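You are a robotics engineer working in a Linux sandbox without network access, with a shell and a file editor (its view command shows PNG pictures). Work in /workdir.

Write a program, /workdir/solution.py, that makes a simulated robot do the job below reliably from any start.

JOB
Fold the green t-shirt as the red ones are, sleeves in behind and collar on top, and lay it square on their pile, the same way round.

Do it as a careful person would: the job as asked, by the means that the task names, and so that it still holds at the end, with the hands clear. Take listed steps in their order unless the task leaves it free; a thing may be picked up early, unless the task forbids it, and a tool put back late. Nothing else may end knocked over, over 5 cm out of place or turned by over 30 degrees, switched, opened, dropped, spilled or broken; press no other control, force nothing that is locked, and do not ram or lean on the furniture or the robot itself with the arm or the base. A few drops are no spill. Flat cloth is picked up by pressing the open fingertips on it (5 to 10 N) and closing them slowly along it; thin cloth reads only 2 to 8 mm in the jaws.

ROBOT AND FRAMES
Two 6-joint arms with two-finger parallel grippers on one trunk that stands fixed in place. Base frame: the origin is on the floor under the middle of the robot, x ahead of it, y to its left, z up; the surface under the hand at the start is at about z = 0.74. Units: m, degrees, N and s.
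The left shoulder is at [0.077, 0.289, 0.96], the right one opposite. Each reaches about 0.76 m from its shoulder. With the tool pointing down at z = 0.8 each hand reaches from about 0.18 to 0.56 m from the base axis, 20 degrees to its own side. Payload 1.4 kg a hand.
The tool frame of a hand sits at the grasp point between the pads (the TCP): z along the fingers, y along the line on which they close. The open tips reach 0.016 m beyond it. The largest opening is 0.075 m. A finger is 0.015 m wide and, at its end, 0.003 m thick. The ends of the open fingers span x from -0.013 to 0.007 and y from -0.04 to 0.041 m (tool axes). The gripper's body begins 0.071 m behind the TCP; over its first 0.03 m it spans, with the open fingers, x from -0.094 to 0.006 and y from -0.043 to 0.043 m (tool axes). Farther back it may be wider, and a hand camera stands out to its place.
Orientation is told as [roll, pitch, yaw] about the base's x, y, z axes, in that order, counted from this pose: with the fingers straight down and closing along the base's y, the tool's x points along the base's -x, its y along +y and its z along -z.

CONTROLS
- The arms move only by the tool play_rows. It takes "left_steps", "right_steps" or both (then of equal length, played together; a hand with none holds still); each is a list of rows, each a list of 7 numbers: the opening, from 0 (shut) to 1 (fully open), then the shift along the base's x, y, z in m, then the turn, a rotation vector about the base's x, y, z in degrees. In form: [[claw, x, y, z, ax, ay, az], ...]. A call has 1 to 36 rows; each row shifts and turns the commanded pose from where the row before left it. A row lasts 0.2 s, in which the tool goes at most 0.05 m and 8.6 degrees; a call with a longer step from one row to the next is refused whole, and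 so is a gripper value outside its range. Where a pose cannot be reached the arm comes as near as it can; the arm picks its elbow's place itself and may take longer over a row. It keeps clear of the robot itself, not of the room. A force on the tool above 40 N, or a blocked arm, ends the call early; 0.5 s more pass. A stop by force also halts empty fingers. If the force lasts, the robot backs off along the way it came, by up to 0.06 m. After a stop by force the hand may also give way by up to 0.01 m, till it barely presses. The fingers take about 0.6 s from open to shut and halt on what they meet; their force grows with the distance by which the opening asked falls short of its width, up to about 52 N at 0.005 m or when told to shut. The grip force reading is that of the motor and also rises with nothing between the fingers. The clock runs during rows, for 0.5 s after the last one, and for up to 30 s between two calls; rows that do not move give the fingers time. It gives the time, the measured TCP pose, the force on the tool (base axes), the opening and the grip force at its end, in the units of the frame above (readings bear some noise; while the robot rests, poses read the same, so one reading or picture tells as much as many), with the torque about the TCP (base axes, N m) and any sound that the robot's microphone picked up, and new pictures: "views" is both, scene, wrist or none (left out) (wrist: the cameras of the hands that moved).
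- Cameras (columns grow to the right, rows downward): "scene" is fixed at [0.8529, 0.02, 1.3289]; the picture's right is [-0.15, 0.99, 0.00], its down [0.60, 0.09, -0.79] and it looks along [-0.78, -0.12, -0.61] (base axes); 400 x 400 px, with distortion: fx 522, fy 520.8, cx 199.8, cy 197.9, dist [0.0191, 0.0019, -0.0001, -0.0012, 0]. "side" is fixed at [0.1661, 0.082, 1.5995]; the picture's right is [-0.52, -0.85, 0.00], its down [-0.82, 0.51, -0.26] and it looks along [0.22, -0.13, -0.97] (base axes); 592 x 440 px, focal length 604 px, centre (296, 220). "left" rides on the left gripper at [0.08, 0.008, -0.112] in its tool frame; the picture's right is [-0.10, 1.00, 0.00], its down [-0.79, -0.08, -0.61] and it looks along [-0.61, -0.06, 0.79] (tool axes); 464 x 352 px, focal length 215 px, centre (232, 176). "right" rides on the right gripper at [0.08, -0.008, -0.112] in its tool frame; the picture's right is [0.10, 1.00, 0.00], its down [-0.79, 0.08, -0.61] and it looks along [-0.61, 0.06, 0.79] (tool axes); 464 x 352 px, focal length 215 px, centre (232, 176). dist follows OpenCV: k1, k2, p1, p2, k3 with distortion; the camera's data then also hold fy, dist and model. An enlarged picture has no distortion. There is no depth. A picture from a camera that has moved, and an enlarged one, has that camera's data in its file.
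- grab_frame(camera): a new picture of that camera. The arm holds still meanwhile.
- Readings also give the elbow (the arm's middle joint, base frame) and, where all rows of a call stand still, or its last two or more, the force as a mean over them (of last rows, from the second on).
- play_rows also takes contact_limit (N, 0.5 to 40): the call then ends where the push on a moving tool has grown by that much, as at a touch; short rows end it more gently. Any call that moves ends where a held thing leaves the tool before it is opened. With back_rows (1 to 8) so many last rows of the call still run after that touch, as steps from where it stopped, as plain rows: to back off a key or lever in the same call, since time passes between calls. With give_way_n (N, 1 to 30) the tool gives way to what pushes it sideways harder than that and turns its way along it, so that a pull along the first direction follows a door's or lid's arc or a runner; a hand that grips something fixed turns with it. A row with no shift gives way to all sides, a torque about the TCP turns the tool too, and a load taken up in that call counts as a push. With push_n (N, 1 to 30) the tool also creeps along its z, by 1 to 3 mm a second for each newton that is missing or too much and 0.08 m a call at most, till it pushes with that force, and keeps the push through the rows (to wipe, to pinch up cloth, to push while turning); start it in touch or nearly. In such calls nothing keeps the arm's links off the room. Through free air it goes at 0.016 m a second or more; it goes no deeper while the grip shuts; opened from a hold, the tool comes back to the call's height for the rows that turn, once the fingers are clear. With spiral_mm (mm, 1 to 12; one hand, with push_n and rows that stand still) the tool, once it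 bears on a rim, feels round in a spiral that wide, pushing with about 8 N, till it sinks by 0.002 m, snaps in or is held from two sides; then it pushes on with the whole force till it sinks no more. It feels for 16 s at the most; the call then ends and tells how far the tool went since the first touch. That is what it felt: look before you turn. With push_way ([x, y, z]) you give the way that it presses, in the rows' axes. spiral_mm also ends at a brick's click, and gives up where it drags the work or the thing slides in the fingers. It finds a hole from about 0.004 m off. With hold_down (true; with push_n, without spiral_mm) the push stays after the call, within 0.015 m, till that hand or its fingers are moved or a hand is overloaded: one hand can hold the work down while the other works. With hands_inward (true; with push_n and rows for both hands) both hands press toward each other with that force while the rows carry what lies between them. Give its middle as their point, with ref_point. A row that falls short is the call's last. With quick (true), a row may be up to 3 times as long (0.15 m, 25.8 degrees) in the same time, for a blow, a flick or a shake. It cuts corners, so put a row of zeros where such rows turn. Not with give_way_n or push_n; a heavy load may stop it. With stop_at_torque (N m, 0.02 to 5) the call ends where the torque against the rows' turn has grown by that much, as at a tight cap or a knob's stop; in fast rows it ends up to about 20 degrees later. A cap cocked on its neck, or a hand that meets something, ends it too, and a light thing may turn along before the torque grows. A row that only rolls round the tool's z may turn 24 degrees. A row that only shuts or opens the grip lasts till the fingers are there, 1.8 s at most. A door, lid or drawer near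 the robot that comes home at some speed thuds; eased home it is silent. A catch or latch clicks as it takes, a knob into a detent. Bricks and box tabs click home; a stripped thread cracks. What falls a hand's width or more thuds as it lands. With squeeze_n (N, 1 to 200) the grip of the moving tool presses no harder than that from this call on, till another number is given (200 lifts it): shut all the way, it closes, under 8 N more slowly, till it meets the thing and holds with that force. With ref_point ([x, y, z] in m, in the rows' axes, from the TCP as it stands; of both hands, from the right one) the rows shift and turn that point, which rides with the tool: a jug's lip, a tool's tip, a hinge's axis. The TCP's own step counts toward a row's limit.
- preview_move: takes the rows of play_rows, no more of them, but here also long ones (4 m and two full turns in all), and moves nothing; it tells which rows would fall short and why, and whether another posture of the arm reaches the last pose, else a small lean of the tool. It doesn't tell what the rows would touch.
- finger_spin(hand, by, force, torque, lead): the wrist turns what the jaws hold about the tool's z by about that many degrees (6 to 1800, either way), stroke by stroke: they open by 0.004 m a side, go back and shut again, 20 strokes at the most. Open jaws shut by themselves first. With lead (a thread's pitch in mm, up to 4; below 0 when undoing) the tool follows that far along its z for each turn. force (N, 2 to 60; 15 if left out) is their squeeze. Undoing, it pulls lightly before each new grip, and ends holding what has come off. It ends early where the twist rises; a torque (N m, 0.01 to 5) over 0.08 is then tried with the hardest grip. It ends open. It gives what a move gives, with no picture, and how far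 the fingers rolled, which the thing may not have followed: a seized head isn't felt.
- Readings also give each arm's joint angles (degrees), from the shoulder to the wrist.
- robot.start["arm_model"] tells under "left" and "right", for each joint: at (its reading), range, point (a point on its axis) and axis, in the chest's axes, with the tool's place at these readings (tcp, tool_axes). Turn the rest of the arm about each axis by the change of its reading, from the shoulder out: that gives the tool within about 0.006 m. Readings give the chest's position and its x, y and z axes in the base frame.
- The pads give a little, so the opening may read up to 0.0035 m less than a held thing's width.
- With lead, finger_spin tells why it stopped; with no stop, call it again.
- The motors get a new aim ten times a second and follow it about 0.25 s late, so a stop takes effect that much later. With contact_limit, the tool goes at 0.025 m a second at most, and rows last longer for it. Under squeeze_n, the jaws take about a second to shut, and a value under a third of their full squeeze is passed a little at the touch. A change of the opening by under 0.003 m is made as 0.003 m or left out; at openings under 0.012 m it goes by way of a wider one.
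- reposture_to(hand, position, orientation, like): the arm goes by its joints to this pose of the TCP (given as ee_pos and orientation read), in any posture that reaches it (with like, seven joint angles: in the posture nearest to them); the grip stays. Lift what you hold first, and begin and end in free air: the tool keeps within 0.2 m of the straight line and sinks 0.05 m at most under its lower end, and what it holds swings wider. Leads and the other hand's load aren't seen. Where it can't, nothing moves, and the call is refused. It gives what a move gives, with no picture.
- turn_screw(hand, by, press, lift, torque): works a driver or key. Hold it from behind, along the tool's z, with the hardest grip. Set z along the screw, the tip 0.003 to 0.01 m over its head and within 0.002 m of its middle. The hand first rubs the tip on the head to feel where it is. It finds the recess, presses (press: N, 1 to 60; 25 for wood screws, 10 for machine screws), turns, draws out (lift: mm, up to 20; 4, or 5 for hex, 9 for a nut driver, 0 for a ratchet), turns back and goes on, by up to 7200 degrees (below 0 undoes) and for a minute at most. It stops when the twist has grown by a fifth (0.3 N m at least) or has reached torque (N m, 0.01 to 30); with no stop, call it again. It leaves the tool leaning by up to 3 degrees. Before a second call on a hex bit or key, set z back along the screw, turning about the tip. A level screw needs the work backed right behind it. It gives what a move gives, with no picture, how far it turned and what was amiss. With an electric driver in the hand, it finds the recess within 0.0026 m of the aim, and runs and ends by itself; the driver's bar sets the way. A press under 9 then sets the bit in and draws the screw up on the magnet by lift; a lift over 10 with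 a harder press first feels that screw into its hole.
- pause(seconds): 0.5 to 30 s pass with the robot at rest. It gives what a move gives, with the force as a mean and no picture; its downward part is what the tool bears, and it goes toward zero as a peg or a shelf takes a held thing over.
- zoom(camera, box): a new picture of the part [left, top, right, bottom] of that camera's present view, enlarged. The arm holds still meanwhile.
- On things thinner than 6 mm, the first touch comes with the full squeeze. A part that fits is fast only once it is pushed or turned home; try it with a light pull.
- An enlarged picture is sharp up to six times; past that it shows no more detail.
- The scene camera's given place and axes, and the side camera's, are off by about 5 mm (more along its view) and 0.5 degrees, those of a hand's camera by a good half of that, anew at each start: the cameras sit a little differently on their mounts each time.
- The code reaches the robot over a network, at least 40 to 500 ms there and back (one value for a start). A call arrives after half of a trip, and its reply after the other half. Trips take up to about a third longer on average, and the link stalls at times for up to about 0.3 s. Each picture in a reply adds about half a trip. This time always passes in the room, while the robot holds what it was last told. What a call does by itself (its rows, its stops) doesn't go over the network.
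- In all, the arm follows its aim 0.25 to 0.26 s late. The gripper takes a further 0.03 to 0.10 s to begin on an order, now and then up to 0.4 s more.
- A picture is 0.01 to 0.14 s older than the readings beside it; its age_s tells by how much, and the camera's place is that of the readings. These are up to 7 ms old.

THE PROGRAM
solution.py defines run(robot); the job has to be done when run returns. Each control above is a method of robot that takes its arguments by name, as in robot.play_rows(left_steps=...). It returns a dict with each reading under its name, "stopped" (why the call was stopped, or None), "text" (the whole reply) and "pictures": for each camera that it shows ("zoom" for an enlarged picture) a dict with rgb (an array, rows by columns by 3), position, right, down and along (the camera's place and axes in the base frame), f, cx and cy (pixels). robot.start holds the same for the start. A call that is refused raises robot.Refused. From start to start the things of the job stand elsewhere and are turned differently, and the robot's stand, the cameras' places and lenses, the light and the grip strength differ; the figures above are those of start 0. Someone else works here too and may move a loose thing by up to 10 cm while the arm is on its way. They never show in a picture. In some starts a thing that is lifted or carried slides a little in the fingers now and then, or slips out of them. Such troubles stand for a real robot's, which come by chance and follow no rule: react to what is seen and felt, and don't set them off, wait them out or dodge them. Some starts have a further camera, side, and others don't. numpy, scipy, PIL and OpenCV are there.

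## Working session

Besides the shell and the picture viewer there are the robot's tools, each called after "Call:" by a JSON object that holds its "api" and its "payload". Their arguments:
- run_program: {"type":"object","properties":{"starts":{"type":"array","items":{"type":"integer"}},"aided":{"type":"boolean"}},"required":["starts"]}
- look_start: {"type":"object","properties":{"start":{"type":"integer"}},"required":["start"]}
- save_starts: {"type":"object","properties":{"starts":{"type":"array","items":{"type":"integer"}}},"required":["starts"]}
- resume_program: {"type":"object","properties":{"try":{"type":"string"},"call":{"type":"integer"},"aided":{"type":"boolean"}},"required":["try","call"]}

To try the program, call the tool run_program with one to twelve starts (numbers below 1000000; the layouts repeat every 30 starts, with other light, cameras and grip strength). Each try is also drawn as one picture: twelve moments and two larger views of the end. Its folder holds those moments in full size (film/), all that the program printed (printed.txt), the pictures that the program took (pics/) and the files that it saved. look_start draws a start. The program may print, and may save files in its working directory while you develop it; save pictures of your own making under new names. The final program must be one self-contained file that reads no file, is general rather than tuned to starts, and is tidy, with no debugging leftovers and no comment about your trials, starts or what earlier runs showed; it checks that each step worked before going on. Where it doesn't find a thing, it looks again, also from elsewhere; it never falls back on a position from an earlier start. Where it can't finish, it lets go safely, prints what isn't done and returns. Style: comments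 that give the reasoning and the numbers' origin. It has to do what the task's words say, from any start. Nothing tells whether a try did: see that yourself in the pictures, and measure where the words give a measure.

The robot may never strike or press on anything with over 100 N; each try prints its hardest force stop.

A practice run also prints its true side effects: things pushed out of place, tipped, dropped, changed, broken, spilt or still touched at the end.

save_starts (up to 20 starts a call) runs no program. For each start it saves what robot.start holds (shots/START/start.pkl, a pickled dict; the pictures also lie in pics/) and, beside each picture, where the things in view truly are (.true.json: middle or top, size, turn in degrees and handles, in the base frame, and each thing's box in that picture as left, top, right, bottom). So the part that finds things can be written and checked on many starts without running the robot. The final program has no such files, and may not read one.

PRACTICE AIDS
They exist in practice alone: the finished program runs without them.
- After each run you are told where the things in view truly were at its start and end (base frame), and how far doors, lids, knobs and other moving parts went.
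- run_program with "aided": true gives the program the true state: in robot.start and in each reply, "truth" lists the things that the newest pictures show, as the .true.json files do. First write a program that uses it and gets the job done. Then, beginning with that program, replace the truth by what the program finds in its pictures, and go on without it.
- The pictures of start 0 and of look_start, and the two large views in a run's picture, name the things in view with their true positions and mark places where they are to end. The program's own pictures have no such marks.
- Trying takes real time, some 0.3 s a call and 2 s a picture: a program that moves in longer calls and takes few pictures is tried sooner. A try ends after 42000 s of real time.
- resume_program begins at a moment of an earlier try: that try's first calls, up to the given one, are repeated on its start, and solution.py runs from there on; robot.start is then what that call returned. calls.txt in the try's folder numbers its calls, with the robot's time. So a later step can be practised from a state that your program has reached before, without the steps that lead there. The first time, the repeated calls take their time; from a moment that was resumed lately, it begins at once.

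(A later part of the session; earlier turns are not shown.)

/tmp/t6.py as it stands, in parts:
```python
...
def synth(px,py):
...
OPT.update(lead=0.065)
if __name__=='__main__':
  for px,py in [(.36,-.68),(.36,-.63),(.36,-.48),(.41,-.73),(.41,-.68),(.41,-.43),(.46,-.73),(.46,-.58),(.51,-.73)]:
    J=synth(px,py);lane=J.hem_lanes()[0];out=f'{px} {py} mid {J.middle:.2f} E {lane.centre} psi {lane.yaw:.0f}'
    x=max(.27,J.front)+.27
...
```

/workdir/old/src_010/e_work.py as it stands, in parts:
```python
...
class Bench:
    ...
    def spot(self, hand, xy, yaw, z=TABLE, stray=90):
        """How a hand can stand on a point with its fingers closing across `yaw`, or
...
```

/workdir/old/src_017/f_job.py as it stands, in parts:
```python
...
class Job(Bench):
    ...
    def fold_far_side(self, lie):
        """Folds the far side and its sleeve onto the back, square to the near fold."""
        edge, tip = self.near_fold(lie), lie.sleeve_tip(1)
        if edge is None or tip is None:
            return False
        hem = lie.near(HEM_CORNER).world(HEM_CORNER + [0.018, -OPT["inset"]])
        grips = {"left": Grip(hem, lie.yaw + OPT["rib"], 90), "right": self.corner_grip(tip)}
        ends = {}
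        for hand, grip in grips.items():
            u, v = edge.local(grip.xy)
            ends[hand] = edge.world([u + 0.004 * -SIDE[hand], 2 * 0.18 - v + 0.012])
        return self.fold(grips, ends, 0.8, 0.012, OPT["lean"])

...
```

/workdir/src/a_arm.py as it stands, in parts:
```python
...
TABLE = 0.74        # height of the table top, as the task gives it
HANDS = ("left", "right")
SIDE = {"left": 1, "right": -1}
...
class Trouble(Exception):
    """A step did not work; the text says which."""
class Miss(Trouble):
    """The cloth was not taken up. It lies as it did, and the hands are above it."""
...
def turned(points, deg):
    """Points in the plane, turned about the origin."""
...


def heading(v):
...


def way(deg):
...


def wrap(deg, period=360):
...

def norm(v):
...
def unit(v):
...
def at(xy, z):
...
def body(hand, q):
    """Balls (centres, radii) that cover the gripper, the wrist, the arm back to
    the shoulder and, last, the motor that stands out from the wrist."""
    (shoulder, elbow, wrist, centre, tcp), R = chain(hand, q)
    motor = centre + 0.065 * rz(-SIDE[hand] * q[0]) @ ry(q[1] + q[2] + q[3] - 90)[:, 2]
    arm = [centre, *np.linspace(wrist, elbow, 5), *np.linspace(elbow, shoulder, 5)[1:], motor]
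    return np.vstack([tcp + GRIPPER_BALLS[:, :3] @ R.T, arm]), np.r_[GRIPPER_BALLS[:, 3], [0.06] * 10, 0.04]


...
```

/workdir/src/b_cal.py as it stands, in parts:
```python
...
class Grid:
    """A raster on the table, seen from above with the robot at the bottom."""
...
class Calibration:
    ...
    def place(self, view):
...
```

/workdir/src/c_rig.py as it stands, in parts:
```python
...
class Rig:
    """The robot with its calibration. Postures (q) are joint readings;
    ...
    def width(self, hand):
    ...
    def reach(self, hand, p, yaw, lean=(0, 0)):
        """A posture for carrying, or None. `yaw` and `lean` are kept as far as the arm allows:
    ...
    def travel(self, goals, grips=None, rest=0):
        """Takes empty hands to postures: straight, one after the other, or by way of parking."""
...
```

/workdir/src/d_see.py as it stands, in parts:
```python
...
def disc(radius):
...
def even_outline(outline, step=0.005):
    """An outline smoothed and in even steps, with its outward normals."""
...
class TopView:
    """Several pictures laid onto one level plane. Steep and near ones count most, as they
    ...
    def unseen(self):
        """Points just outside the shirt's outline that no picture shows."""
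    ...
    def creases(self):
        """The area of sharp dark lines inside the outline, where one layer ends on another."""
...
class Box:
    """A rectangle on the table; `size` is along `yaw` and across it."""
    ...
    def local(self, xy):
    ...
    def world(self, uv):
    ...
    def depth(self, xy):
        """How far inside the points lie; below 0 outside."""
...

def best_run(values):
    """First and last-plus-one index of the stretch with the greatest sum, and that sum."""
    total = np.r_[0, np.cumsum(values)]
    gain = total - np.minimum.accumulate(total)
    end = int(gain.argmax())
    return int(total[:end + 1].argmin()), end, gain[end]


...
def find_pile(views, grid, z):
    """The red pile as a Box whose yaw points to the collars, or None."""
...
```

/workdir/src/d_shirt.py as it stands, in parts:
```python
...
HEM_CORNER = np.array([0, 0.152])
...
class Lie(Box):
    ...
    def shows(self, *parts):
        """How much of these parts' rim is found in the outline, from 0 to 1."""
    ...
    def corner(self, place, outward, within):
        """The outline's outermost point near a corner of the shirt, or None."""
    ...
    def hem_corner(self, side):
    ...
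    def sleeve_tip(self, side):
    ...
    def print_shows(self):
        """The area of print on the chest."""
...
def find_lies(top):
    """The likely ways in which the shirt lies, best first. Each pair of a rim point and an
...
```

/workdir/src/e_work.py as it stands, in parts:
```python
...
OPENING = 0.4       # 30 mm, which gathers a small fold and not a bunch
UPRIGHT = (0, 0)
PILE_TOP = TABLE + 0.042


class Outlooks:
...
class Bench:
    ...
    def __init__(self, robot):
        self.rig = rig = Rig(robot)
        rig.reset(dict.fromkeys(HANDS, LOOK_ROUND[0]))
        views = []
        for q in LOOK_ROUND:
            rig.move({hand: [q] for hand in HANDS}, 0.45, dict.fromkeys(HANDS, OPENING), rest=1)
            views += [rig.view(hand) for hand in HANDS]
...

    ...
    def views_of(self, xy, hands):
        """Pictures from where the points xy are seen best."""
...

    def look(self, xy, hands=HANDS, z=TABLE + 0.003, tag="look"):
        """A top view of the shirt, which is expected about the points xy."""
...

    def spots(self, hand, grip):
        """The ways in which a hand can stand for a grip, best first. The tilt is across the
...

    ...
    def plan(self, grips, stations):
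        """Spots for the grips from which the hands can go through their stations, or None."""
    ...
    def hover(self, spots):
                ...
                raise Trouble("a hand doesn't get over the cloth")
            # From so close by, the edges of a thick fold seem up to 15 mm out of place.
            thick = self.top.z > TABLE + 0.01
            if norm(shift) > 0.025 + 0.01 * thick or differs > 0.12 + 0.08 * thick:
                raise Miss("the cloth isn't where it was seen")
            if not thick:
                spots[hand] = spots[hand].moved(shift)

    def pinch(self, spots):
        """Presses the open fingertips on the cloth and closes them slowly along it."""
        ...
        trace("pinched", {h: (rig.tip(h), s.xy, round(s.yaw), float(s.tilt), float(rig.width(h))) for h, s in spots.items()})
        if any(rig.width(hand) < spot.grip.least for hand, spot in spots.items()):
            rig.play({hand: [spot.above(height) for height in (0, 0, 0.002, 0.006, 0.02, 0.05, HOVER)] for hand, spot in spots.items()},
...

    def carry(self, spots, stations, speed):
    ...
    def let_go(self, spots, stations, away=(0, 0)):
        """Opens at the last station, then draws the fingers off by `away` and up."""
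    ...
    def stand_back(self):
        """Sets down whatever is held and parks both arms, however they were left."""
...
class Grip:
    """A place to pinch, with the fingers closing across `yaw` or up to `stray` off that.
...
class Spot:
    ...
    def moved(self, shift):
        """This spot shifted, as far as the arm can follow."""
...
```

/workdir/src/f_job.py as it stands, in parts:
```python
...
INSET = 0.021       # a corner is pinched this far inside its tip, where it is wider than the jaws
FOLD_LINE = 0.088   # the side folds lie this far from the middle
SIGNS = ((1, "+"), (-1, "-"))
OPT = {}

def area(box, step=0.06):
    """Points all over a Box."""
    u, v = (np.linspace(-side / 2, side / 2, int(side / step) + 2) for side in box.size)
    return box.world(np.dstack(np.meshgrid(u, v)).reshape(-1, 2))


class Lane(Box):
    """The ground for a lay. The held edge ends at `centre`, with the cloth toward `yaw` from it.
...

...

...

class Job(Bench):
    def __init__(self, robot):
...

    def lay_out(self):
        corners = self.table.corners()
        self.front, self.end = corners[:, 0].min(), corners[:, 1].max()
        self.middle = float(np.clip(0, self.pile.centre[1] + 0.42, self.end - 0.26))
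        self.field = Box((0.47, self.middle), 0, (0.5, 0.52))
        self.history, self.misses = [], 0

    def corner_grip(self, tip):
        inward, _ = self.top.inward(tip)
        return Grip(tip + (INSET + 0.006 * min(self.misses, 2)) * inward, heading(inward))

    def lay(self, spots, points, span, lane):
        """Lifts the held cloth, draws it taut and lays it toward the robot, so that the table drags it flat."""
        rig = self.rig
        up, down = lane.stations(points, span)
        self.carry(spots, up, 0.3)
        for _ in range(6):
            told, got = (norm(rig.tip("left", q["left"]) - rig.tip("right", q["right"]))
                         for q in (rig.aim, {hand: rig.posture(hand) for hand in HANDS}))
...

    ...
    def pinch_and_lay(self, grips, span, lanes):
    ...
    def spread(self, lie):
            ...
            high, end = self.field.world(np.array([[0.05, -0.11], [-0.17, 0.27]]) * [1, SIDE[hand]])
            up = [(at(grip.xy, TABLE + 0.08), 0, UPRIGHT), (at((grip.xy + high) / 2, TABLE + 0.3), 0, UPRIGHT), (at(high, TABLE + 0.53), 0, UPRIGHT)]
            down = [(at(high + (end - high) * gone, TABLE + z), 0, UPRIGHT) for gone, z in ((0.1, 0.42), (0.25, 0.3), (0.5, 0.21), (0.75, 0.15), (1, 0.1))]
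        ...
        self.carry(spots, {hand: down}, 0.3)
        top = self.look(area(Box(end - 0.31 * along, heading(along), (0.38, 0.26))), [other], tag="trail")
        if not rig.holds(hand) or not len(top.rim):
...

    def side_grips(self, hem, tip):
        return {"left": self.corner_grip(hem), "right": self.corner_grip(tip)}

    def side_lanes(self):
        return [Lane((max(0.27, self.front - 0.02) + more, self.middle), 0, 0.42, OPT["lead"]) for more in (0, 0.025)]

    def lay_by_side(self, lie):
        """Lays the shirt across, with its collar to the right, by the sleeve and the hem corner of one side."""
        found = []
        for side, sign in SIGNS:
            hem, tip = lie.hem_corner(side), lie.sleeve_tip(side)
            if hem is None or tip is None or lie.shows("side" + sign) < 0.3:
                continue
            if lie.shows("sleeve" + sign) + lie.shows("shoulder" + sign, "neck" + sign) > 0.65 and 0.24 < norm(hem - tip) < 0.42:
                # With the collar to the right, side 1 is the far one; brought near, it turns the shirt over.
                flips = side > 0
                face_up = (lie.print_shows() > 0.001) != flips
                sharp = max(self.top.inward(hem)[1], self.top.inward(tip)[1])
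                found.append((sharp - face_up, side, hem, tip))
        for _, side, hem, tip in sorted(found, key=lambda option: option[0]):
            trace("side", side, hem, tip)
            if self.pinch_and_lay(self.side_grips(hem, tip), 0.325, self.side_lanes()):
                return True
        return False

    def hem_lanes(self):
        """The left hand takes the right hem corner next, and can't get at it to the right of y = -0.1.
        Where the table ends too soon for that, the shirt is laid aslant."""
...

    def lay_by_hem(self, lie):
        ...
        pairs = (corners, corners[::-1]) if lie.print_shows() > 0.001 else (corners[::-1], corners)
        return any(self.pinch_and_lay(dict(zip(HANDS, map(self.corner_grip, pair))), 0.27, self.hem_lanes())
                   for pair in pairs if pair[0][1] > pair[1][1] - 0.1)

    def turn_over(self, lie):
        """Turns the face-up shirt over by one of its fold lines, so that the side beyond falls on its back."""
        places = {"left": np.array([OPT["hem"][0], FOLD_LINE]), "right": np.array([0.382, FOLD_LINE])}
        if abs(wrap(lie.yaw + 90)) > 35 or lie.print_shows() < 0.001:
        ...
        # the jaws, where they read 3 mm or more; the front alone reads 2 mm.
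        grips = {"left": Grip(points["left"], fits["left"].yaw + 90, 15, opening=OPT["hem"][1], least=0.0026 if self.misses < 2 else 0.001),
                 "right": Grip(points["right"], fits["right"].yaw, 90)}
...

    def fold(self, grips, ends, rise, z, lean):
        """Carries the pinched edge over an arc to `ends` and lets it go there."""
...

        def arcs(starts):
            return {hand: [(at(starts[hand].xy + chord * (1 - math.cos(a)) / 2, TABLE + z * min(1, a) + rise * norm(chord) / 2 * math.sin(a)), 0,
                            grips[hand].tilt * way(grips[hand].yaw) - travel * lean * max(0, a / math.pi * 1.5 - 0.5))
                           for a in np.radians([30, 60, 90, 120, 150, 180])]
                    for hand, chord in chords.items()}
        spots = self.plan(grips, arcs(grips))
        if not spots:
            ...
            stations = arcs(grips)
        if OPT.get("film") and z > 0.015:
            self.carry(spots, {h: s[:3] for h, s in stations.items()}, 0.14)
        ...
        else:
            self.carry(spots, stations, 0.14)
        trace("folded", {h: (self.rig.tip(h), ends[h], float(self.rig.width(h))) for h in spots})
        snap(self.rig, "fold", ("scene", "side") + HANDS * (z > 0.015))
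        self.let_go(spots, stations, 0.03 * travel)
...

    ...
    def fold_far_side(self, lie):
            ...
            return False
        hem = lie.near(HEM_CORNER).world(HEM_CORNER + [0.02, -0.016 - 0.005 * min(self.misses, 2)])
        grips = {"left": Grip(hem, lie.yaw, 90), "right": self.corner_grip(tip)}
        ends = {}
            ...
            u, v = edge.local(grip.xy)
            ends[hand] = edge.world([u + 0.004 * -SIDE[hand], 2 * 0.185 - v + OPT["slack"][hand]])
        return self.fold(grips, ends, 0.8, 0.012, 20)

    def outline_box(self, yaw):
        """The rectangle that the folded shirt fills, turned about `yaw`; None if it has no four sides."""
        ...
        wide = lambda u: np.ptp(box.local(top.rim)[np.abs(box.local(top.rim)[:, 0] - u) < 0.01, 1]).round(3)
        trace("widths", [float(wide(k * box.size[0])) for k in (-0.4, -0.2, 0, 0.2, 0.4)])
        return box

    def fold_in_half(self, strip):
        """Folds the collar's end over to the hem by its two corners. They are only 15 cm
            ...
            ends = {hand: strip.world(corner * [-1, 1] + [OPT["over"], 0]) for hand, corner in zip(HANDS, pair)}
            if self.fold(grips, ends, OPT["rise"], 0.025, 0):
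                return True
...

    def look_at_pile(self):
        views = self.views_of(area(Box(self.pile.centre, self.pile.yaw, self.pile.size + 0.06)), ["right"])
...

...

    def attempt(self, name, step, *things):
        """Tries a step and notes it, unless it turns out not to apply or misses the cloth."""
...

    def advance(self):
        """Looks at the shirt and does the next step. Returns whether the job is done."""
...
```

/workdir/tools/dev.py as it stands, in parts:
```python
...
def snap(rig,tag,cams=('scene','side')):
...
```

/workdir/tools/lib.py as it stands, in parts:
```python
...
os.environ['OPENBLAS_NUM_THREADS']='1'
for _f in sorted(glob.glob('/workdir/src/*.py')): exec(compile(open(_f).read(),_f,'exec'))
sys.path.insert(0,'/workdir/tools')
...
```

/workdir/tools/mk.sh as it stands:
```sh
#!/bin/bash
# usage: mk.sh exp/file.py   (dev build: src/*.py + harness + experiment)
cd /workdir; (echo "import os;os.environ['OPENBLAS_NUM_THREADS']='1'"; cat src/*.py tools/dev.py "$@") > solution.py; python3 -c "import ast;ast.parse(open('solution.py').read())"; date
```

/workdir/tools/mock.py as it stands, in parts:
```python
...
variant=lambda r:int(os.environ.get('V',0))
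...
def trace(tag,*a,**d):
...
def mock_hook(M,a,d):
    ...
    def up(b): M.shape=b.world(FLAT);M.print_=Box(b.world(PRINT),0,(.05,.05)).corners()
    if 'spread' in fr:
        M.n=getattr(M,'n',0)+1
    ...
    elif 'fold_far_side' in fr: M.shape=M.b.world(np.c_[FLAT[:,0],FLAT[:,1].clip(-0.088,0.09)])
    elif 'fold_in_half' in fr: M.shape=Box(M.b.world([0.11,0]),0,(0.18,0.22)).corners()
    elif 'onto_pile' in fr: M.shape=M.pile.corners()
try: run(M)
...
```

```bash
cd /workdir; cat > /tmp/ed.py <<'E'
import re
A,C,D,S,W,F=['/workdir/src/'+n+'.py' for n in ('a_arm','c_rig','d_see','d_shirt','e_work','f_job')]
def sub(f,a,b,n=1):
    s=open(f).read();assert s.count(a)>=1,(f,a);assert n!=1 or s.count(a)==1,(f,a,s.count(a));open(f,'w').write(s.replace(a,b))
def between(f,a,b,new):
    s=open(f).read();i=s.index(a);j=s.index(b,i) if b else len(s);open(f,'w').write(s[:i]+new+s[j:])
E
python3 - <<'E'
exec(open('/tmp/ed.py').read())
# ---- bench
sub(W,'''        self.rig = rig = Rig(robot)
''','''        self.rig = rig = Rig(robot)
        self.misses = 0     # pinches in a row that have failed
''')
between(W,'    def look(self, xy','    def spots(','''    def look(self, xy, hands=HANDS, z=TABLE + 0.003, tag="look", whole=True):
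        """A top view of the shirt, which is expected about the points xy.
        With `whole`, the hands go on to where its outline leaves their pictures."""
        views = self.views_of(xy, hands)
        top = TopView(views, self.grid, z)
        if whole and top.area < 0.005:
            views += self.views_of(area(self.table, 0.12), HANDS)
            top = TopView(views, self.grid, z)
        if whole and len(top.unseen()) > 4:
            views += self.views_of(np.vstack([top.unseen()[::3], top.rim[::12]]), HANDS)
            top = TopView(views, self.grid, z)
        trace(tag, len(views), round(top.area, 4), views=views, outline=top.outline, z=z, tips={h: self.rig.tip(h) for h in HANDS})
        self.top = top
        return top

''')
sub(W,'''            # From so close by, the edges of a thick fold seem up to 15 mm out of place.
            thick = self.top.z > TABLE + 0.01
            if norm(shift) > 0.025 + 0.01 * thick or differs > 0.12 + 0.08 * thick:
                raise Miss("the cloth isn't where it was seen")
            if not thick:
                spots[hand] = spots[hand].moved(shift)''','''            # From so close by, the edges of a thick fold or a heap seem some centimetres out of
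            # place. If a second look from above found the cloth there again, that is the reason.
            thick, unlike = self.top.z > TABLE + 0.01, max(norm(shift) / 0.025, differs / 0.12)
            if unlike > 1 + 0.6 * thick + self.misses:
                raise Miss("the cloth isn't where it was seen")
            if unlike < 1 and not thick:
                spots[hand] = spots[hand].moved(shift)''')
sub(W,'''        if any(rig.width(hand) < spot.grip.least for hand, spot in spots.items()):''','''        # Over 15 mm is more than all the shirt's layers, so that something else is in the jaws.
        if not all(spot.grip.least <= rig.width(hand) < 0.015 for hand, spot in spots.items()):''')
sub(D,'''def best_run(values):''','''def area(box, step=0.06):
    """Points all over a Box."""
    u, v = (np.linspace(-side / 2, side / 2, int(side / step) + 2) for side in box.size)
    return box.world(np.dstack(np.meshgrid(u, v)).reshape(-1, 2))


def best_run(values):''')
# ---- job
between(F,'def area(box','class Lane','')
between(F,'    def lay_out(self):','    def lay(self, spots','''    def lay_out(self):
        corners = self.table.corners()
        self.front, self.end = corners[:, 0].min(), corners[:, 1].max()
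        self.middle = float(np.clip(0, self.pile.centre[1] + 0.46, self.end - 0.26))
        self.field = Box((0.47, self.middle), 0, (0.5, 0.52))
        self.history = []

    def corner_grip(self, tip, yaw=None, stray=90, opening=OPENING):
        """A grip just inside a corner. After a miss the jaws go wider and close another way."""
        inward, _ = self.top.inward(tip)
        yaw = (heading(inward) if yaw is None else yaw) + (0, 45, -45, 90)[self.misses % 4]
        xy = tip + (INSET + 0.003 * min(self.misses, 2)) * inward
        return Grip(xy, yaw, stray, self.ground(xy), min(0.65, opening + 0.1 * self.misses))

    def ground(self, xy):
        return PILE_TOP if self.pile.depth(xy) > -0.02 else TABLE

''')
sub(F,'''[other], tag="trail")''','''[other], tag="trail", whole=False)''')
sub(F,'''            up = [(at(grip.xy, TABLE + 0.08), 0, UPRIGHT), (at((grip.xy + high) / 2, TABLE + 0.3), 0, UPRIGHT), (at(high, TABLE + 0.53), 0, UPRIGHT)]''',
'''            up = [(point, 0, UPRIGHT) for point in (at(grip.xy, grip.z + 0.08), at((grip.xy + high) / 2, TABLE + 0.3), at(high, TABLE + 0.53))]''')
between(F,'    def side_grips(','    def side_lanes','')
sub(F,'OPT["lead"]','0.06')
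between(F,'    def lay_by_side(','    def hem_lanes','''    def lay_by_side(self, lie):
        """Lays the shirt across, with its collar to the right, by the sleeve and the hem corner of one side."""
        found = []
        for side, sign in SIGNS:
            hem, tip = lie.hem_corner(side), lie.sleeve_tip(side)
            if hem is None or tip is None or lie.shows("side" + sign) < 0.2:
                continue
            if lie.shows("sleeve" + sign) + lie.shows("shoulder" + sign, "neck" + sign) > 0.45 and 0.24 < norm(hem - tip) < 0.42:
                # With the collar to the right, side 1 is the far one; brought near, it turns the shirt over.
                flips = side > 0
                face_up = (lie.print_shows() > 0.001) != flips
                sharp = max(self.top.inward(hem)[1], self.top.inward(tip)[1])
                found.append((sharp - face_up, side, hem, tip))
        for _, side, hem, tip in sorted(found, key=lambda option: option[0]):
            trace("side", side, hem, tip)
            grips = {"left": self.corner_grip(hem, heading(tip - hem) if OPT["edge2"] else None, opening=EDGE_OPENING), "right": self.corner_grip(tip)}
            if self.pinch_and_lay(grips, 0.325, self.side_lanes()):
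                return True
        return False

''')
sub(F,'''        return any(self.pinch_and_lay(dict(zip(HANDS, map(self.corner_grip, pair))), 0.27, self.hem_lanes())
                   for pair in pairs if pair[0][1] > pair[1][1] - 0.1)''','''        along = heading(corners[0] - corners[1]) if OPT["edge"] else None
        return any(self.pinch_and_lay({hand: self.corner_grip(corner, along, opening=EDGE_OPENING) for hand, corner in zip(HANDS, pair)},
                                      0.27, self.hem_lanes()) for pair in pairs if pair[0][1] > pair[1][1] - 0.1)''')
sub(F,'''np.array([OPT["hem"][0], FOLD_LINE])''','''np.array([0.016, FOLD_LINE + OPT["hem"]])''')
sub(F,'''opening=OPT["hem"][1]''','''opening=EDGE_OPENING''')
sub(F,'''FOLD_LINE = 0.088''','''EDGE_OPENING = 0.55     # 41 mm: one finger lands beside the edge and pushes all its layers into the jaws
FOLD_LINE = 0.088''')
between(F,'        def arcs(starts):','        spots = self.plan(grips, arcs','''        def arcs(starts):
            return {hand: [(at(starts[hand].xy + chord * gone, TABLE + z * min(1, 0.4 + 2 * gone) + rise * norm(chord) / 2 * high), 0,
                            grips[hand].tilt * way(grips[hand].yaw) - travel * lean * max(0, gone * 1.5 - 0.5))
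                           for gone, high in OPT["arc"]]
                    for hand, chord in chords.items()}
''')
between(F,'        if OPT.get("film")','        trace("folded"','''        self.carry(spots, stations, 0.14)
''')
sub(F,'''snap(self.rig, "fold", ("scene", "side") + HANDS * (z > 0.015))''','''snap(self.rig, "fold", ("scene", "side") + HANDS)''')
sub(F,'''        hem = lie.near(HEM_CORNER).world(HEM_CORNER + [0.02, -0.016 - 0.005 * min(self.misses, 2)])
        grips = {"left": Grip(hem, lie.yaw, 90), "right": self.corner_grip(tip)}''','''        hem = lie.near(HEM_CORNER).world(HEM_CORNER + [0.02, -0.016 - 0.003 * min(self.misses, 2)])
        grips = {"left": Grip(hem, lie.yaw, 45, opening=EDGE_OPENING), "right": self.corner_grip(tip)}''')
sub(F,'2 * 0.185 - v','2 * 0.18 - v')
sub(F,'return self.fold(grips, ends, 0.8, 0.012, 20)','return self.fold(grips, ends, 0.8, OPT["drop"], OPT["lean"])')
sub(F,'''OPT["rise"], 0.025, 0)''','''OPT["rise"], 0.025, OPT["back"])''')
sub(F,'''        trace("widths", [float(wide(k * box.size[0])) for k in (-0.4, -0.2, 0, 0.2, 0.4)])''','''        trace("widths", [float(wide(k * box.size[0])) for k in (-0.4, -0.2, 0, 0.2, 0.4)], "creases", round(top.creases() * 1e4, 1))''')
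between(F,'    def look_at_pile(','    def attempt(','''    def bundle(self):
        """The shirt folded in half, as a Box from the fold to the collar's tips, whose yaw points to the
        collar; None if it isn't. The print lies toward the fold, as it does on the red shirts."""
        top = self.top
        printed = top.grid.xy[top.printed]
        box = self.outline_box(heading(top.grid.xy[top.shirt].mean(0) - printed.mean(0))) if len(printed) * top.grid.step**2 > 0.002 else None
        if box is None or not (0.16 < box.size[0] < 0.26 and 0.15 < box.size[1] < 0.23):
            return None
        tips = np.percentile(box.local(top.rim)[:, 0], 98) - box.size[0] / 2
        return Box(box.world([tips / 2, 0]), wrap(box.yaw), box.size + [tips, 0])

    def look_at_pile(self):
        """Finds the pile anew. Under the green shirt only a shift of it shows, as red beyond its edges."""
        views = self.views_of(area(Box(self.pile.centre, self.pile.yaw, self.pile.size + 0.08)), ["right"])
        grid = Grid(self.pile.centre, 0.28, 0.002)
        top = TopView(views, grid, PILE_FACE, 2.5)
        if (self.pile.depth(grid.xy[top.shirt]) > -0.02).mean() < 0.05 if top.area else True:
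            self.pile = find_pile(views, grid, PILE_FACE) or self.pile
        else:
            red = self.pile.local(grid.xy[cv2.morphologyEx((top.red & ~top.shirt).astype(np.uint8), cv2.MORPH_OPEN, disc(2)) > 0])
            if len(red) > 200:
                low, high = np.percentile(red, [1, 99], axis=0)
                shift = (high - self.pile.size / 2 - 0.004).clip(0) + (low + self.pile.size / 2 + 0.004).clip(None, 0)
                self.pile = Box(self.pile.world(shift), self.pile.yaw, self.pile.size)
        trace("pile", vars(self.pile), views=views, outline=self.pile.corners(), z=PILE_FACE)
        self.rig.block = self.pile, PILE_TOP
        return views

    def tow_path(self, bundle, hitch, straight):
        """Places and turns of the hitch that bring the folded shirt square onto the pile, the last part `straight`."""
        axle = axle_for(hitch)
        rod = norm(hitch - axle)
        first, last = way(bundle.yaw + heading(hitch - axle)), way(self.pile.yaw + heading(hitch - axle))
        end = self.pile.world(axle)
        a, b, t = bundle.world(axle), end - straight * last, np.linspace(0, 1, 80)[:, None]
        curves = []
        for ahead, behind in itertools.product((0.03, 0.06, 0.1, 0.15, 0.2, 0.3, 0.4), repeat=2):
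            p, q = a + ahead * first, b - behind * last
            track = (1 - t)**3 * a + 3 * t * (1 - t) * ((1 - t) * p + t * q) + t**3 * b
            facing = unit((1 - t)**2 * (p - a) + 2 * t * (1 - t) * (q - p) + t * t * (b - q))
            curves.append(((norm(np.diff(facing, axis=0)) / norm(np.diff(track, axis=0))).max(), track, facing))
        bend, track, facing = min(curves, key=lambda curve: curve[0])
        places = np.vstack([track + rod * facing, end + rod * last])
        turns = [wrap(heading(v) - heading(first)) for v in (*facing, last)]
        gone = np.r_[0, np.cumsum(norm(np.diff(places, axis=0)))]
        stops = np.linspace(0, gone[-1], max(4, math.ceil(gone[-1] / 0.03)) + 1)
        steer = math.degrees(math.atan(rod * bend))
        trace("tow", straight, round(steer), round(gone[-1], 2))
        return np.array([np.interp(stops, gone, x) for x in places.T]).T, np.interp(stops, gone, turns), steer

    def hitch_grip(self, bundle, hitch, yaw):
        xy = bundle.world(hitch)
        return Grip(xy, bundle.yaw + yaw, 15 + 15 * min(self.misses, 2), self.ground(xy) + 0.003, 0.6, strict=0.2)

    def onto_pile(self, bundle):
        """Tows the folded shirt by a corner of its fold over the table and up onto the pile.
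        Hung from one hand it would fall into a tent, and the other hand doesn't reach that far."""
        hitch = 0.022 - bundle.size / 2
        grip = self.hitch_grip(bundle, hitch, heading(hitch) + 90)
        for straight in np.arange(OPT["straight"], -0.01, -0.04):
            places, turns, steer = self.tow_path(bundle, hitch, straight)
            high = PILE_TOP + OPT["lift"]
            heights = np.interp(-self.pile.depth(places), [0.02, 0.12], [high, TABLE + 0.025])
            heights[0] = grip.z + 0.012
            heights[-3:] = np.linspace(high, PILE_TOP + 0.014, 4)[1:]
            stations = {"right": [(at(xy, z), turn, UPRIGHT) for xy, z, turn in zip(places, heights, turns)]}
            spots = steer < 65 and self.plan({"right": grip}, stations)
            if spots:
                break
        else:
            trace("no plan", grip.xy)
            return False
        self.pinch(spots)
        self.carry(spots, stations, 0.12)
        snap(self.rig, "tow", ("side", "right"))
        trace("carried", self.rig.tip("right"), places[-1], float(self.rig.width("right")))
        self.let_go(spots, stations, 0.015 * way(self.pile.yaw + heading(hitch)))
        return True

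    def askew(self, bundle):
        """How far each corner of the folded shirt is from its place on the pile, along the pile's edges."""
        return self.pile.local(bundle.corners()) - Box((0, 0), 0, bundle.size).corners()

    def nudge(self, bundle):
        """Draws one corner of the shirt on the pile a little way, if that sets it squarer.
        Cloth can't be pushed, so the pull has to lead away from its middle."""
        half, options = bundle.size / 2, []
        for end, side in itertools.product((-1, 1), repeat=2):
            # The shoulders slope, so that the collar's end is taken by its side, 5 cm back.
            hitch = (half - ([0.022, 0.022] if end < 0 else [0.055, 0.018])) * [end, side]
            pulls = [pull for pull in area(Box((0, 0), 0, (0.09, 0.09)), 0.0041) if pull @ way(bundle.yaw + heading(hitch)) > 0.2 * norm(pull)]
            misfits = [np.sqrt((self.askew(trailed(bundle, hitch, pull))**2).mean()) + 0.02 * norm(pull) for pull in pulls]
            options.append((min(misfits), hitch, pulls[np.argmin(misfits)], heading(hitch) + 90 if end < 0 else 0))
        for misfit, hitch, pull, yaw in sorted(options, key=lambda option: option[0]):
            if misfit > 0.8 * np.sqrt((self.askew(bundle)**2).mean()) or self.pile.depth(bundle.world(hitch)) < -0.005:
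                continue
            grip, after = self.hitch_grip(bundle, hitch, yaw), trailed(bundle, hitch, pull)
            stations = {"right": [(at(grip.xy + gone * pull, PILE_TOP + z), gone * wrap(after.yaw - bundle.yaw), UPRIGHT)
                                  for gone, z in ((0, 0.008), (0.3, 0.016), (0.8, 0.016), (1, 0.013))]}
            spots = self.plan({"right": grip}, stations)
            if spots:
                trace("nudge", hitch, pull, "expect", self.pile.local(after.centre), round(wrap(after.yaw - self.pile.yaw), 1))
                self.pinch(spots)
                self.carry(spots, stations, 0.06)
                self.let_go(spots, stations, 0.01 * unit(pull))
                return True
        return False

''')
sub(F,'''class Job(Bench):''','''def axle_for(hitch):
    """Cloth drawn by one point follows as a trailer does: there is a point beyond its
    middle that only ever moves toward the hitch. For a flat load their distances from
    the middle multiply to the square of the load's mean radius, here 78 mm."""
    middle = np.array([OPT["mass"], 0])
    return middle - unit(hitch - middle) * 0.078**2 / norm(hitch - middle)


def trailed(box, hitch, pull):
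    """Where a Box comes to lie when its hitch is drawn straight on by `pull`."""
    rod = hitch - axle_for(hitch)
    off = math.radians(wrap(box.yaw + heading(rod) - heading(pull)))
    yaw = box.yaw + math.degrees(2 * math.atan(math.tan(off / 2) * math.exp(-norm(pull) / norm(rod))) - off)
    return Box(box.world(hitch) + pull - turned(hitch, yaw), yaw, box.size)


class Job(Bench):''')
sub(W,'''PILE_TOP = TABLE + 0.042
''','''PILE_TOP = TABLE + 0.042
PILE_FACE = TABLE + 0.032    # the height at which the upper shirt is widest
''')
between(F,'    def advance(self):',None,'''    def survey(self):
        """Looks at the shirt where the last step has left it, and at the height of its edges there."""
        last = self.history[-1] if self.history else "start"
        if last in ("pile", "nudge"):
            views = self.look_at_pile()
            self.top = top = TopView(views, self.grid, PILE_TOP + 0.013)
            trace("after_" + last, views=views, outline=top.outline, z=top.z, lines=[self.pile.corners()[[0, 1, 2, 3, 0]]])
            if top.area > 0.02 and self.pile.depth(top.rim.mean(0)) > 0 and len(top.unseen()) < 5:
                return top
        near = max(0.275, self.front + 0.025)
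        ground, z = {"start": (Box(self.top.outline.mean(0), 0, (0.3, 0.3)), 0.003),
                     "over": (Box((near + 0.16, self.middle), 0, (0.42, 0.5)), 0.003),
                     "strip": (Box((near + 0.1, self.middle), 0, (0.3, 0.5)), 0.007),
                     "half": (Box((near + 0.1, self.middle + 0.1), 0, (0.3, 0.32)), 0.015),
                     "pile": (self.field, 0.015)}.get(last, (self.field, 0.003))
        return self.look(area(ground), z=TABLE + z, tag="after_" + last)

    def advance(self):
        """Looks at the shirt and does the next step. Returns whether the job is done."""
        last = self.history[-1] if self.history else "start"
        top = self.survey()
        if not len(top.rim):
            raise Trouble("the shirt is nowhere to be seen")
        bundle = self.bundle() if last in ("half", "pile", "nudge") else None
        if bundle and top.z > PILE_TOP:
            off = np.abs(self.askew(bundle)).max()
            trace("lies", self.pile.local(bundle.centre), round(wrap(bundle.yaw - self.pile.yaw), 1), bundle.size, round(off, 3))
            if off > OPT["fine"] and self.history[-3:] != ["nudge"] * 3 and self.attempt("nudge", self.nudge, bundle):
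                return False
            return True
        if bundle:
            self.look_at_pile()
            if self.attempt("pile", self.onto_pile, bundle):
                return False
        box = self.outline_box(-90) if last == "strip" else None
        if box and box.size[0] > 0.35 and box.size[1] < 0.23 and self.attempt("half", self.fold_in_half, box):
            return False
        lie = find_lies(top)[0]
        trace("lie", round(lie.merit, 2), round(lie.yaw), round(top.area, 3))
        steps = [("strip", self.fold_far_side)] * (last in ("over", "strip"))
        steps += [("over", self.turn_over)]
        # A step that has been repeated without laying the shirt out gives way to the next.
        steps += [("side", self.lay_by_side)] * (self.history[-3:] != ["side"] * 3 or lie.merit > 0.8 and self.history[-5:] != ["side"] * 5)
        steps += [("hem", self.lay_by_hem)] * (self.history[-2:] != ["hem"] * 2)
        if not (lie.merit > 0.35 and top.area > 0.05 and any(self.attempt(name, step, lie) for name, step in steps)):
            self.attempt("spread", self.spread, lie)
        return False
''')
E
cat > exp/e12.py <<'E'
ROUND=[((1-math.cos(a))/2,math.sin(a)) for a in np.radians([30,60,90,120,150,180])]
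LOWRUN=[(0.07,0.5),(0.2,0.85),(0.38,1),(0.58,0.8),(0.76,0.4),(0.9,0.1),(1,0)]
ORDER=[0,3,12,15,21,24,1,9,5,4,8,13]
@guarded
def run(robot):
    V=variant(robot);K=ORDER.index(V) if V in ORDER else V%12
    OPT.update(edge=K%3!=2,edge2=K%2==0,hem=0.022,slack={'left':0.005,'right':(0.045,0.035)[K%2]},drop=(0.012,0.025)[K//2%2],lean=(20,40)[K//4%2],
               arc=(ROUND,LOWRUN)[K%2],neck=(0.014,0.011)[K//2%2],rise=(0.55,0.7)[K%2],over=0.04,back=(0,0,12)[K%3],
               straight=(0.24,0.12)[K//3%2],lift=0.042,mass=0.012,fine=0.009)
    J=Job(robot);trace('variant',{k:v for k,v in OPT.items() if k!='arc'},OPT['arc'] is LOWRUN)
    for n in range(15):
        if len(J.history)>=9 and J.history[-1] not in ('over','strip','half','pile','nudge'): break
        if 'pile' in J.history and J.history[-1] not in ('pile','nudge'): break
        try:
            if J.advance():
                q=J.rig.reach("right", at(J.pile.world([-0.1, 0.22]), 0.86), -70, 20 * way(-70))
                if q is not None: J.rig.travel({"right":q}, rest=1)
                snap(J.rig, "end", ("side", "right"));return
        except Miss as t: trace('MISS',t)
        except Trouble as t:
            trace('TROUBLE',t);snap(J.rig,'trouble');J.stand_back()
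E
python3 - <<'E'
exec(open('/tmp/ed.py').read())
M='/workdir/tools/mock.py'
sub(M,"""elif 'fold_in_half' in fr: M.shape=Box(M.b.world([0.11,0]),0,(0.18,0.22)).corners()
    elif 'onto_pile' in fr: M.shape=M.pile.corners()""","""elif 'fold_in_half' in fr: bund(Box(M.b.world([0.11,0]),88,(0.22,0.18)))
    elif 'onto_pile' in fr: bund(Box(M.pile.world([0,0.02]),M.pile.yaw+9,(.22,.18)))
    elif 'nudge' in fr: bund(Box(M.pile.world([0,0.002]),M.pile.yaw+1,(.22,.18)))""")
sub(M,"    if 'spread' in fr:","    def bund(b): M.shape=b.corners();M.print_=Box(b.world([-.03,0]),0,(.06,.06)).corners()\n    if 'spread' in fr:")
E
tools/mk.sh exp/e12.py; for l in 0 9 27 2; do V=$((l%5)) python3 tools/mock.py $l; grep -E "# (after_|TROUBLE|MISS|no plan|lies|nudge|tow)|Error" /tmp/mock/log.txt | cut -c1-110 | tr '\n' ';' | sed 's/   #//g'; echo; done
```

```text
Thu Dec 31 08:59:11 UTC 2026
time 245.00000000000009 calls 180 cpu 16.604532948
 after_start 2 0.0326; after_spread 2 0.0991; after_hem 2 0.1403; no plan {'left': array([ 0.299, -0.084]), 'right': array([ 0.605, -0.171])}; no plan {'left': array([0.307, 0.186]), 'right': array([0.618, 0.249])}; after_hem 2 0.1403; no plan {'left': array([ 0.299, -0.084]), 'right': array([ 0.605, -0.171])}; no plan {'left': array([0.307, 0.186]), 'right': array([0.618, 0.249])}; after_spread 2 0.0991; after_hem 2 0.1403; no plan {'left': array([ 0.299, -0.084]), 'right': array([ 0.605, -0.171])}; no plan {'left': array([0.307, 0.186]), 'right': array([0.618, 0.249])}; after_hem 2 0.1403; no plan {'left': array([ 0.299, -0.084]), 'right': array([ 0.605, -0.171])}; no plan {'left': array([0.307, 0.186]), 'right': array([0.618, 0.249])}; after_spread 2 0.0991; after_hem 2 0.1403; no plan {'left': array([ 0.299, -0.084]), 'right': array([ 0.605, -0.171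])}; no plan {'left': array([0.307, 0.186]), 'right': array([0.618, 0.249])};
time 187.2 calls 155 cpu 5.922330322
 after_start 2 0.0329; after_spread 2 0.0992; after_hem 4 0.1412; after_side 2 0.1402; after_over 2 0.1073; after_strip 2 0.0733; no plan {'left': array([ 0.288, -0.193]), 'right': array([ 0.436, -0.196])}; after_half 2 0.0386; tow 0.12 52 0.89; after_pile; lies [0.001 0.02 ] 9.4 [0.197 0.16 ] 0.037; nudge [ 0.044 -0.062] [-0.012 -0.029] expect [-0.002 -0.001] 0.1; after_nudge; lies [-0.004  0.007] 0.4 [0.197 0.161] 0.008;
time 222.6 calls 179 cpu 8.471141285
 after_start 2 0.0327; after_spread 2 0.0991; after_hem 2 0.1401; after_side 2 0.1404; after_over 2 0.1062; after_strip 2 0.0728; after_half 2 0.0392; tow 0.24 55 1.26; tow 0.19999999999999998 52 1.2; tow 0.15999999999999998 49 1.15; tow 0.11999999999999997 46 1.1; tow 0.07999999999999996 43 1.06; tow 0.03999999999999995 40 1.01; tow -5.551115123125783e-17 37 0.97; no plan [ 0.424 -0.073]; after_spread 2 0.0991; after_hem 2 0.1401;
time 241.2 calls 184 cpu 14.628441667
 after_start 2 0.0328; after_spread 2 0.0996; after_hem 2 0.1401; no plan {'left': array([ 0.343, -0.099]), 'right': array([ 0.632, -0.227])}; no plan {'left': array([0.39 , 0.168]), 'right': array([0.711, 0.19 ])}; after_hem 2 0.1404; no plan {'left': array([ 0.342, -0.101]), 'right': array([ 0.633, -0.228])}; no plan {'left': array([0.388, 0.168]), 'right': array([0.711, 0.19 ])}; after_spread 2 0.0996; after_hem 2 0.1401; no plan {'left': array([ 0.343, -0.099]), 'right': array([ 0.632, -0.227])}; no plan {'left': array([0.39 , 0.168]), 'right': array([0.711, 0.19 ])}; after_hem 2 0.1404; no plan {'left': array([ 0.342, -0.101]), 'right': array([ 0.633, -0.228])}; no plan {'left': array([0.388, 0.168]), 'right': array([0.711, 0.19 ])};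 after_spread 2 0.0996; after_hem 2 0.1401; no plan {'left': array([ 0.343, -0.099]), 'right': array([ 0.632, -0.227])}; no plan {'left': array([0.39 , 0.168]), 'right': array([0.711, 0.19 ])};
```

```bash
cd /workdir; cat > /tmp/t13.py <<'E'
exec(open('/tmp/t6.py').read().split("if __name__")[0])
class Stop(Exception): pass
def stop(spots): raise Stop(spots)
OPT.update(neck=.014,over=.04,rise=.6,straight=.24,lift=.042,mass=.012,back=0,arc=[(0.07,0.5),(0.2,0.85),(0.38,1),(0.58,0.8),(0.76,0.4),(0.9,0.1),(1,0)])
class Top: pass
msgs=[]
def trace(*a,**k): msgs.append(a)
LAYS=[(.36,-.68),(.36,-.63),(.36,-.48),(.41,-.73),(.41,-.68),(.41,-.58),(.41,-.43),(.46,-.73),(.46,-.58),(.51,-.73)]
def mk(px,py):
    J=synth(px,py);J.misses=0;J.rig.block=J.pile,PILE_TOP;J.pinch=stop;J.look_at_pile=lambda:0;return J
if __name__=='__main__':
 for px,py in LAYS:
  J=mk(px,py);out=f'{px} {py} mid {J.middle:.2f} '
  near=max(.275,J.front+.025)-.008
  for dy,T,w in ((-.012,0,.18),(-.03,-5,.17),(.01,5,.17),(0,0,.16)):
    strip=Box((near+w/2,J.middle+dy),-90+T,(.417,w));J.top=Top();J.top.rim=even_outline(strip.corners())[0];msgs.clear()
    try: J.fold_in_half(strip);out+=' NO'
    except Stop as e: sp=e.args[0];out+=f' ok{len(msgs)}({sp["left"].tilt:.0f},{sp["right"].tilt:.0f})'
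  b=Box((near+.092,J.middle+.09),90,(.22,.185));msgs.clear()
  try: J.onto_pile(b);out+=' tow NO'
  except Stop as e: out+=f' tow {msgs[-1]} yaw {e.args[0]["right"].yaw:.0f}'
  print(out.replace('np.float64',''))
  if 'tow NO' in out:
    hitch=.022-b.size/2;grip=J.hitch_grip(b,hitch,heading(hitch)+90);places,turns,_=J.tow_path(b,hitch,.08)
    for sp in J.spots('right',grip):
        print('  ',round(sp.yaw),sp.tilt,''.join('.' if J.rig.reach('right',at(p,.826),sp.yaw+t) is not None else 'X' for p,t in zip(places,turns)),places[-1],turns[-1])
E
python3 /tmp/t13.py
```

```text
0.36 -0.68 mid -0.03  ok1(36,36) ok1(36,36) ok1(36,36) ok1(36,36) tow ('tow', (0.24), 50, (1.18)) yaw 39
0.36 -0.63 mid 0.00  ok1(36,36) ok1(36,36) ok1(36,36) ok1(36,36) tow ('tow', (0.24), 52, (1.16)) yaw 39
0.36 -0.48 mid 0.00  ok1(36,36) NO ok1(36,36) ok1(36,36) tow ('tow', (0.24), 63, (1.05)) yaw 39
0.41 -0.73 mid -0.08  ok1(36,36) ok1(36,36) NO ok1(36,36) tow ('tow', (0.15999999999999998), 46, (1.11)) yaw 39
0.41 -0.68 mid -0.03  ok1(36,36) ok1(36,36) ok1(36,36) ok1(36,36) tow ('tow', (0.15999999999999998), 46, (1.11)) yaw 39
0.41 -0.58 mid 0.00  ok1(36,36) ok1(36,36) ok1(36,36) ok1(36,36) tow ('tow', (0.24), 58, (1.12)) yaw 39
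0.41 -0.43 mid 0.03  ok3(36,36) NO ok1(36,36) ok1(36,36) tow ('tow', (0.19999999999999998), 63, (1.02)) yaw 39
0.46 -0.73 mid -0.08  ok1(36,36) ok1(36,36) NO ok1(36,36) tow ('tow', (0.03999999999999995), 39, (1.01)) yaw 39
0.46 -0.58 mid 0.00  ok1(36,36) ok1(36,36) ok1(36,36) ok1(36,36) tow ('tow', (0.03999999999999995), 42, (0.96)) yaw 39
0.51 -0.73 mid -0.08  ok1(42,36) ok1(40,36) NO NO tow ('tow', (-5.551115123125783e-17), 36, (0.97)) yaw 39
```

```bash
cd /workdir; sed -i 's/\[0.06\] \* 10, 0.04\]/[0.06] * 10, 0.028]/' src/a_arm.py; python3 /tmp/t13.py; cat > /tmp/t14.py <<'E'
exec(open('/tmp/t13.py').read().split("if __name__=='__main__':\n for")[0])
for px,py in ((.41,-.43),(.51,-.73),(.36,-.68)):
  J=mk(px,py);near=max(.275,J.front+.025)-.008
  for tilt in (30,36):
   for swap in (0,1):
    xs=(near+.018,near+.162)[::1-2*swap];o=f'{px} {py} t{tilt} swap{swap}: '
    for y,z in ((-.2,0),(-.2,.08),(-.1,.12),(0,.13),(.1,.05),(.155,.025)):
        q={h:J.rig.reach(h,at((x,y+J.middle),TABLE+z+.005),-90*SIDE[h],tilt*way(-90*SIDE[h])) for h,x in zip(HANDS,xs)}
        if any(v is None for v in q.values()): o+=' none';continue
        (a,ra),(b,rb)=(body(h,q[h]) for h in HANDS);G=norm(a[:,None]-b)-ra[:,None]-rb;i,j=np.unravel_index(G.argmin(),G.shape)
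        o+=f' {G.min():.3f}[{i},{j}]'
    print(o)
E
python3 /tmp/t14.py
```

```text
0.36 -0.68 mid -0.03  ok0(30,30) ok0(30,30) ok1(36,36) ok0(30,30) tow ('tow', (0.24), 50, (1.18)) yaw 39
0.36 -0.63 mid 0.00  ok0(30,30) ok0(30,30) ok0(30,30) ok1(36,36) tow ('tow', (0.24), 52, (1.16)) yaw 39
0.36 -0.48 mid 0.00  ok0(30,30) NO ok0(30,30) ok1(36,36) tow ('tow', (0.24), 63, (1.05)) yaw 39
0.41 -0.73 mid -0.08  ok0(36,30) ok0(38,30) ok1(36,36) ok1(36,36) tow ('tow', (0.15999999999999998), 46, (1.11)) yaw 39
0.41 -0.68 mid -0.03  ok0(30,30) ok0(30,30) ok1(36,36) ok0(30,30) tow ('tow', (0.15999999999999998), 46, (1.11)) yaw 39
0.41 -0.58 mid 0.00  ok0(30,30) ok0(30,30) ok0(30,30) ok1(36,36) tow ('tow', (0.24), 58, (1.12)) yaw 39
0.41 -0.43 mid 0.03  ok0(30,30) ok2(36,30) ok0(30,30) ok1(36,36) tow ('tow', (0.19999999999999998), 63, (1.02)) yaw 39
0.46 -0.73 mid -0.08  ok0(36,30) ok0(38,30) ok1(36,36) ok1(36,36) tow ('tow', (0.03999999999999995), 39, (1.01)) yaw 39
0.46 -0.58 mid 0.00  ok0(30,30) ok0(30,30) ok0(30,30) ok1(36,36) tow ('tow', (0.03999999999999995), 42, (0.96)) yaw 39
0.51 -0.73 mid -0.08  ok1(42,36) ok1(40,36) ok1(39,36) ok1(36,36) tow ('tow', (-5.551115123125783e-17), 36, (0.97)) yaw 39
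0.41 -0.43 t30 swap0:  0.031[3,6] 0.025[19,11] 0.031[3,6] 0.030[6,3] 0.025[19,6] 0.018[19,6]
0.41 -0.43 t30 swap1:  0.019[7,19] 0.019[7,19] 0.030[3,7] 0.031[7,3] 0.031[7,3] 0.031[7,3]
0.41 -0.43 t36 swap0:  0.027[6,6] 0.025[6,6] 0.024[6,6] 0.024[6,6] 0.024[6,6] 0.024[6,6]
0.41 -0.43 t36 swap1:  0.020[7,7] 0.024[7,7] 0.024[7,7] 0.024[7,7] 0.025[7,7] 0.025[7,7]
0.51 -0.73 t30 swap0:  0.036[6,6] 0.030[19,12] 0.014[19,11] 0.025[19,11] 0.031[6,3] 0.030[19,6]
0.51 -0.73 t30 swap1:  -0.010[7,7] -0.003[7,7] 0.004[7,7] 0.028[3,7] 0.031[7,3] 0.031[7,3]
0.51 -0.73 t36 swap0:  0.028[6,6] 0.030[6,6] 0.025[6,6] 0.024[6,6] 0.024[6,6] 0.024[6,6]
0.51 -0.73 t36 swap1:  -0.009[7,3] 0.017[7,7] 0.011[7,7] 0.023[7,7] 0.024[7,7] 0.025[7,7]
0.36 -0.68 t30 swap0:  0.031[3,6] 0.021[19,11] 0.024[19,11] 0.031[3,6] 0.030[6,3] 0.026[19,6]
0.36 -0.68 t30 swap1:  0.014[7,7] 0.009[7,7] 0.025[7,19] 0.030[3,7] 0.031[7,3] 0.031[7,3]
0.36 -0.68 t36 swap0:  0.025[6,6] 0.025[6,6] 0.025[6,6] 0.024[6,6] 0.024[6,6] 0.024[6,6]
0.36 -0.68 t36 swap1:  0.017[7,7] 0.014[7,7] 0.023[7,7] 0.024[7,7] 0.025[7,7] 0.025[7,7]
```

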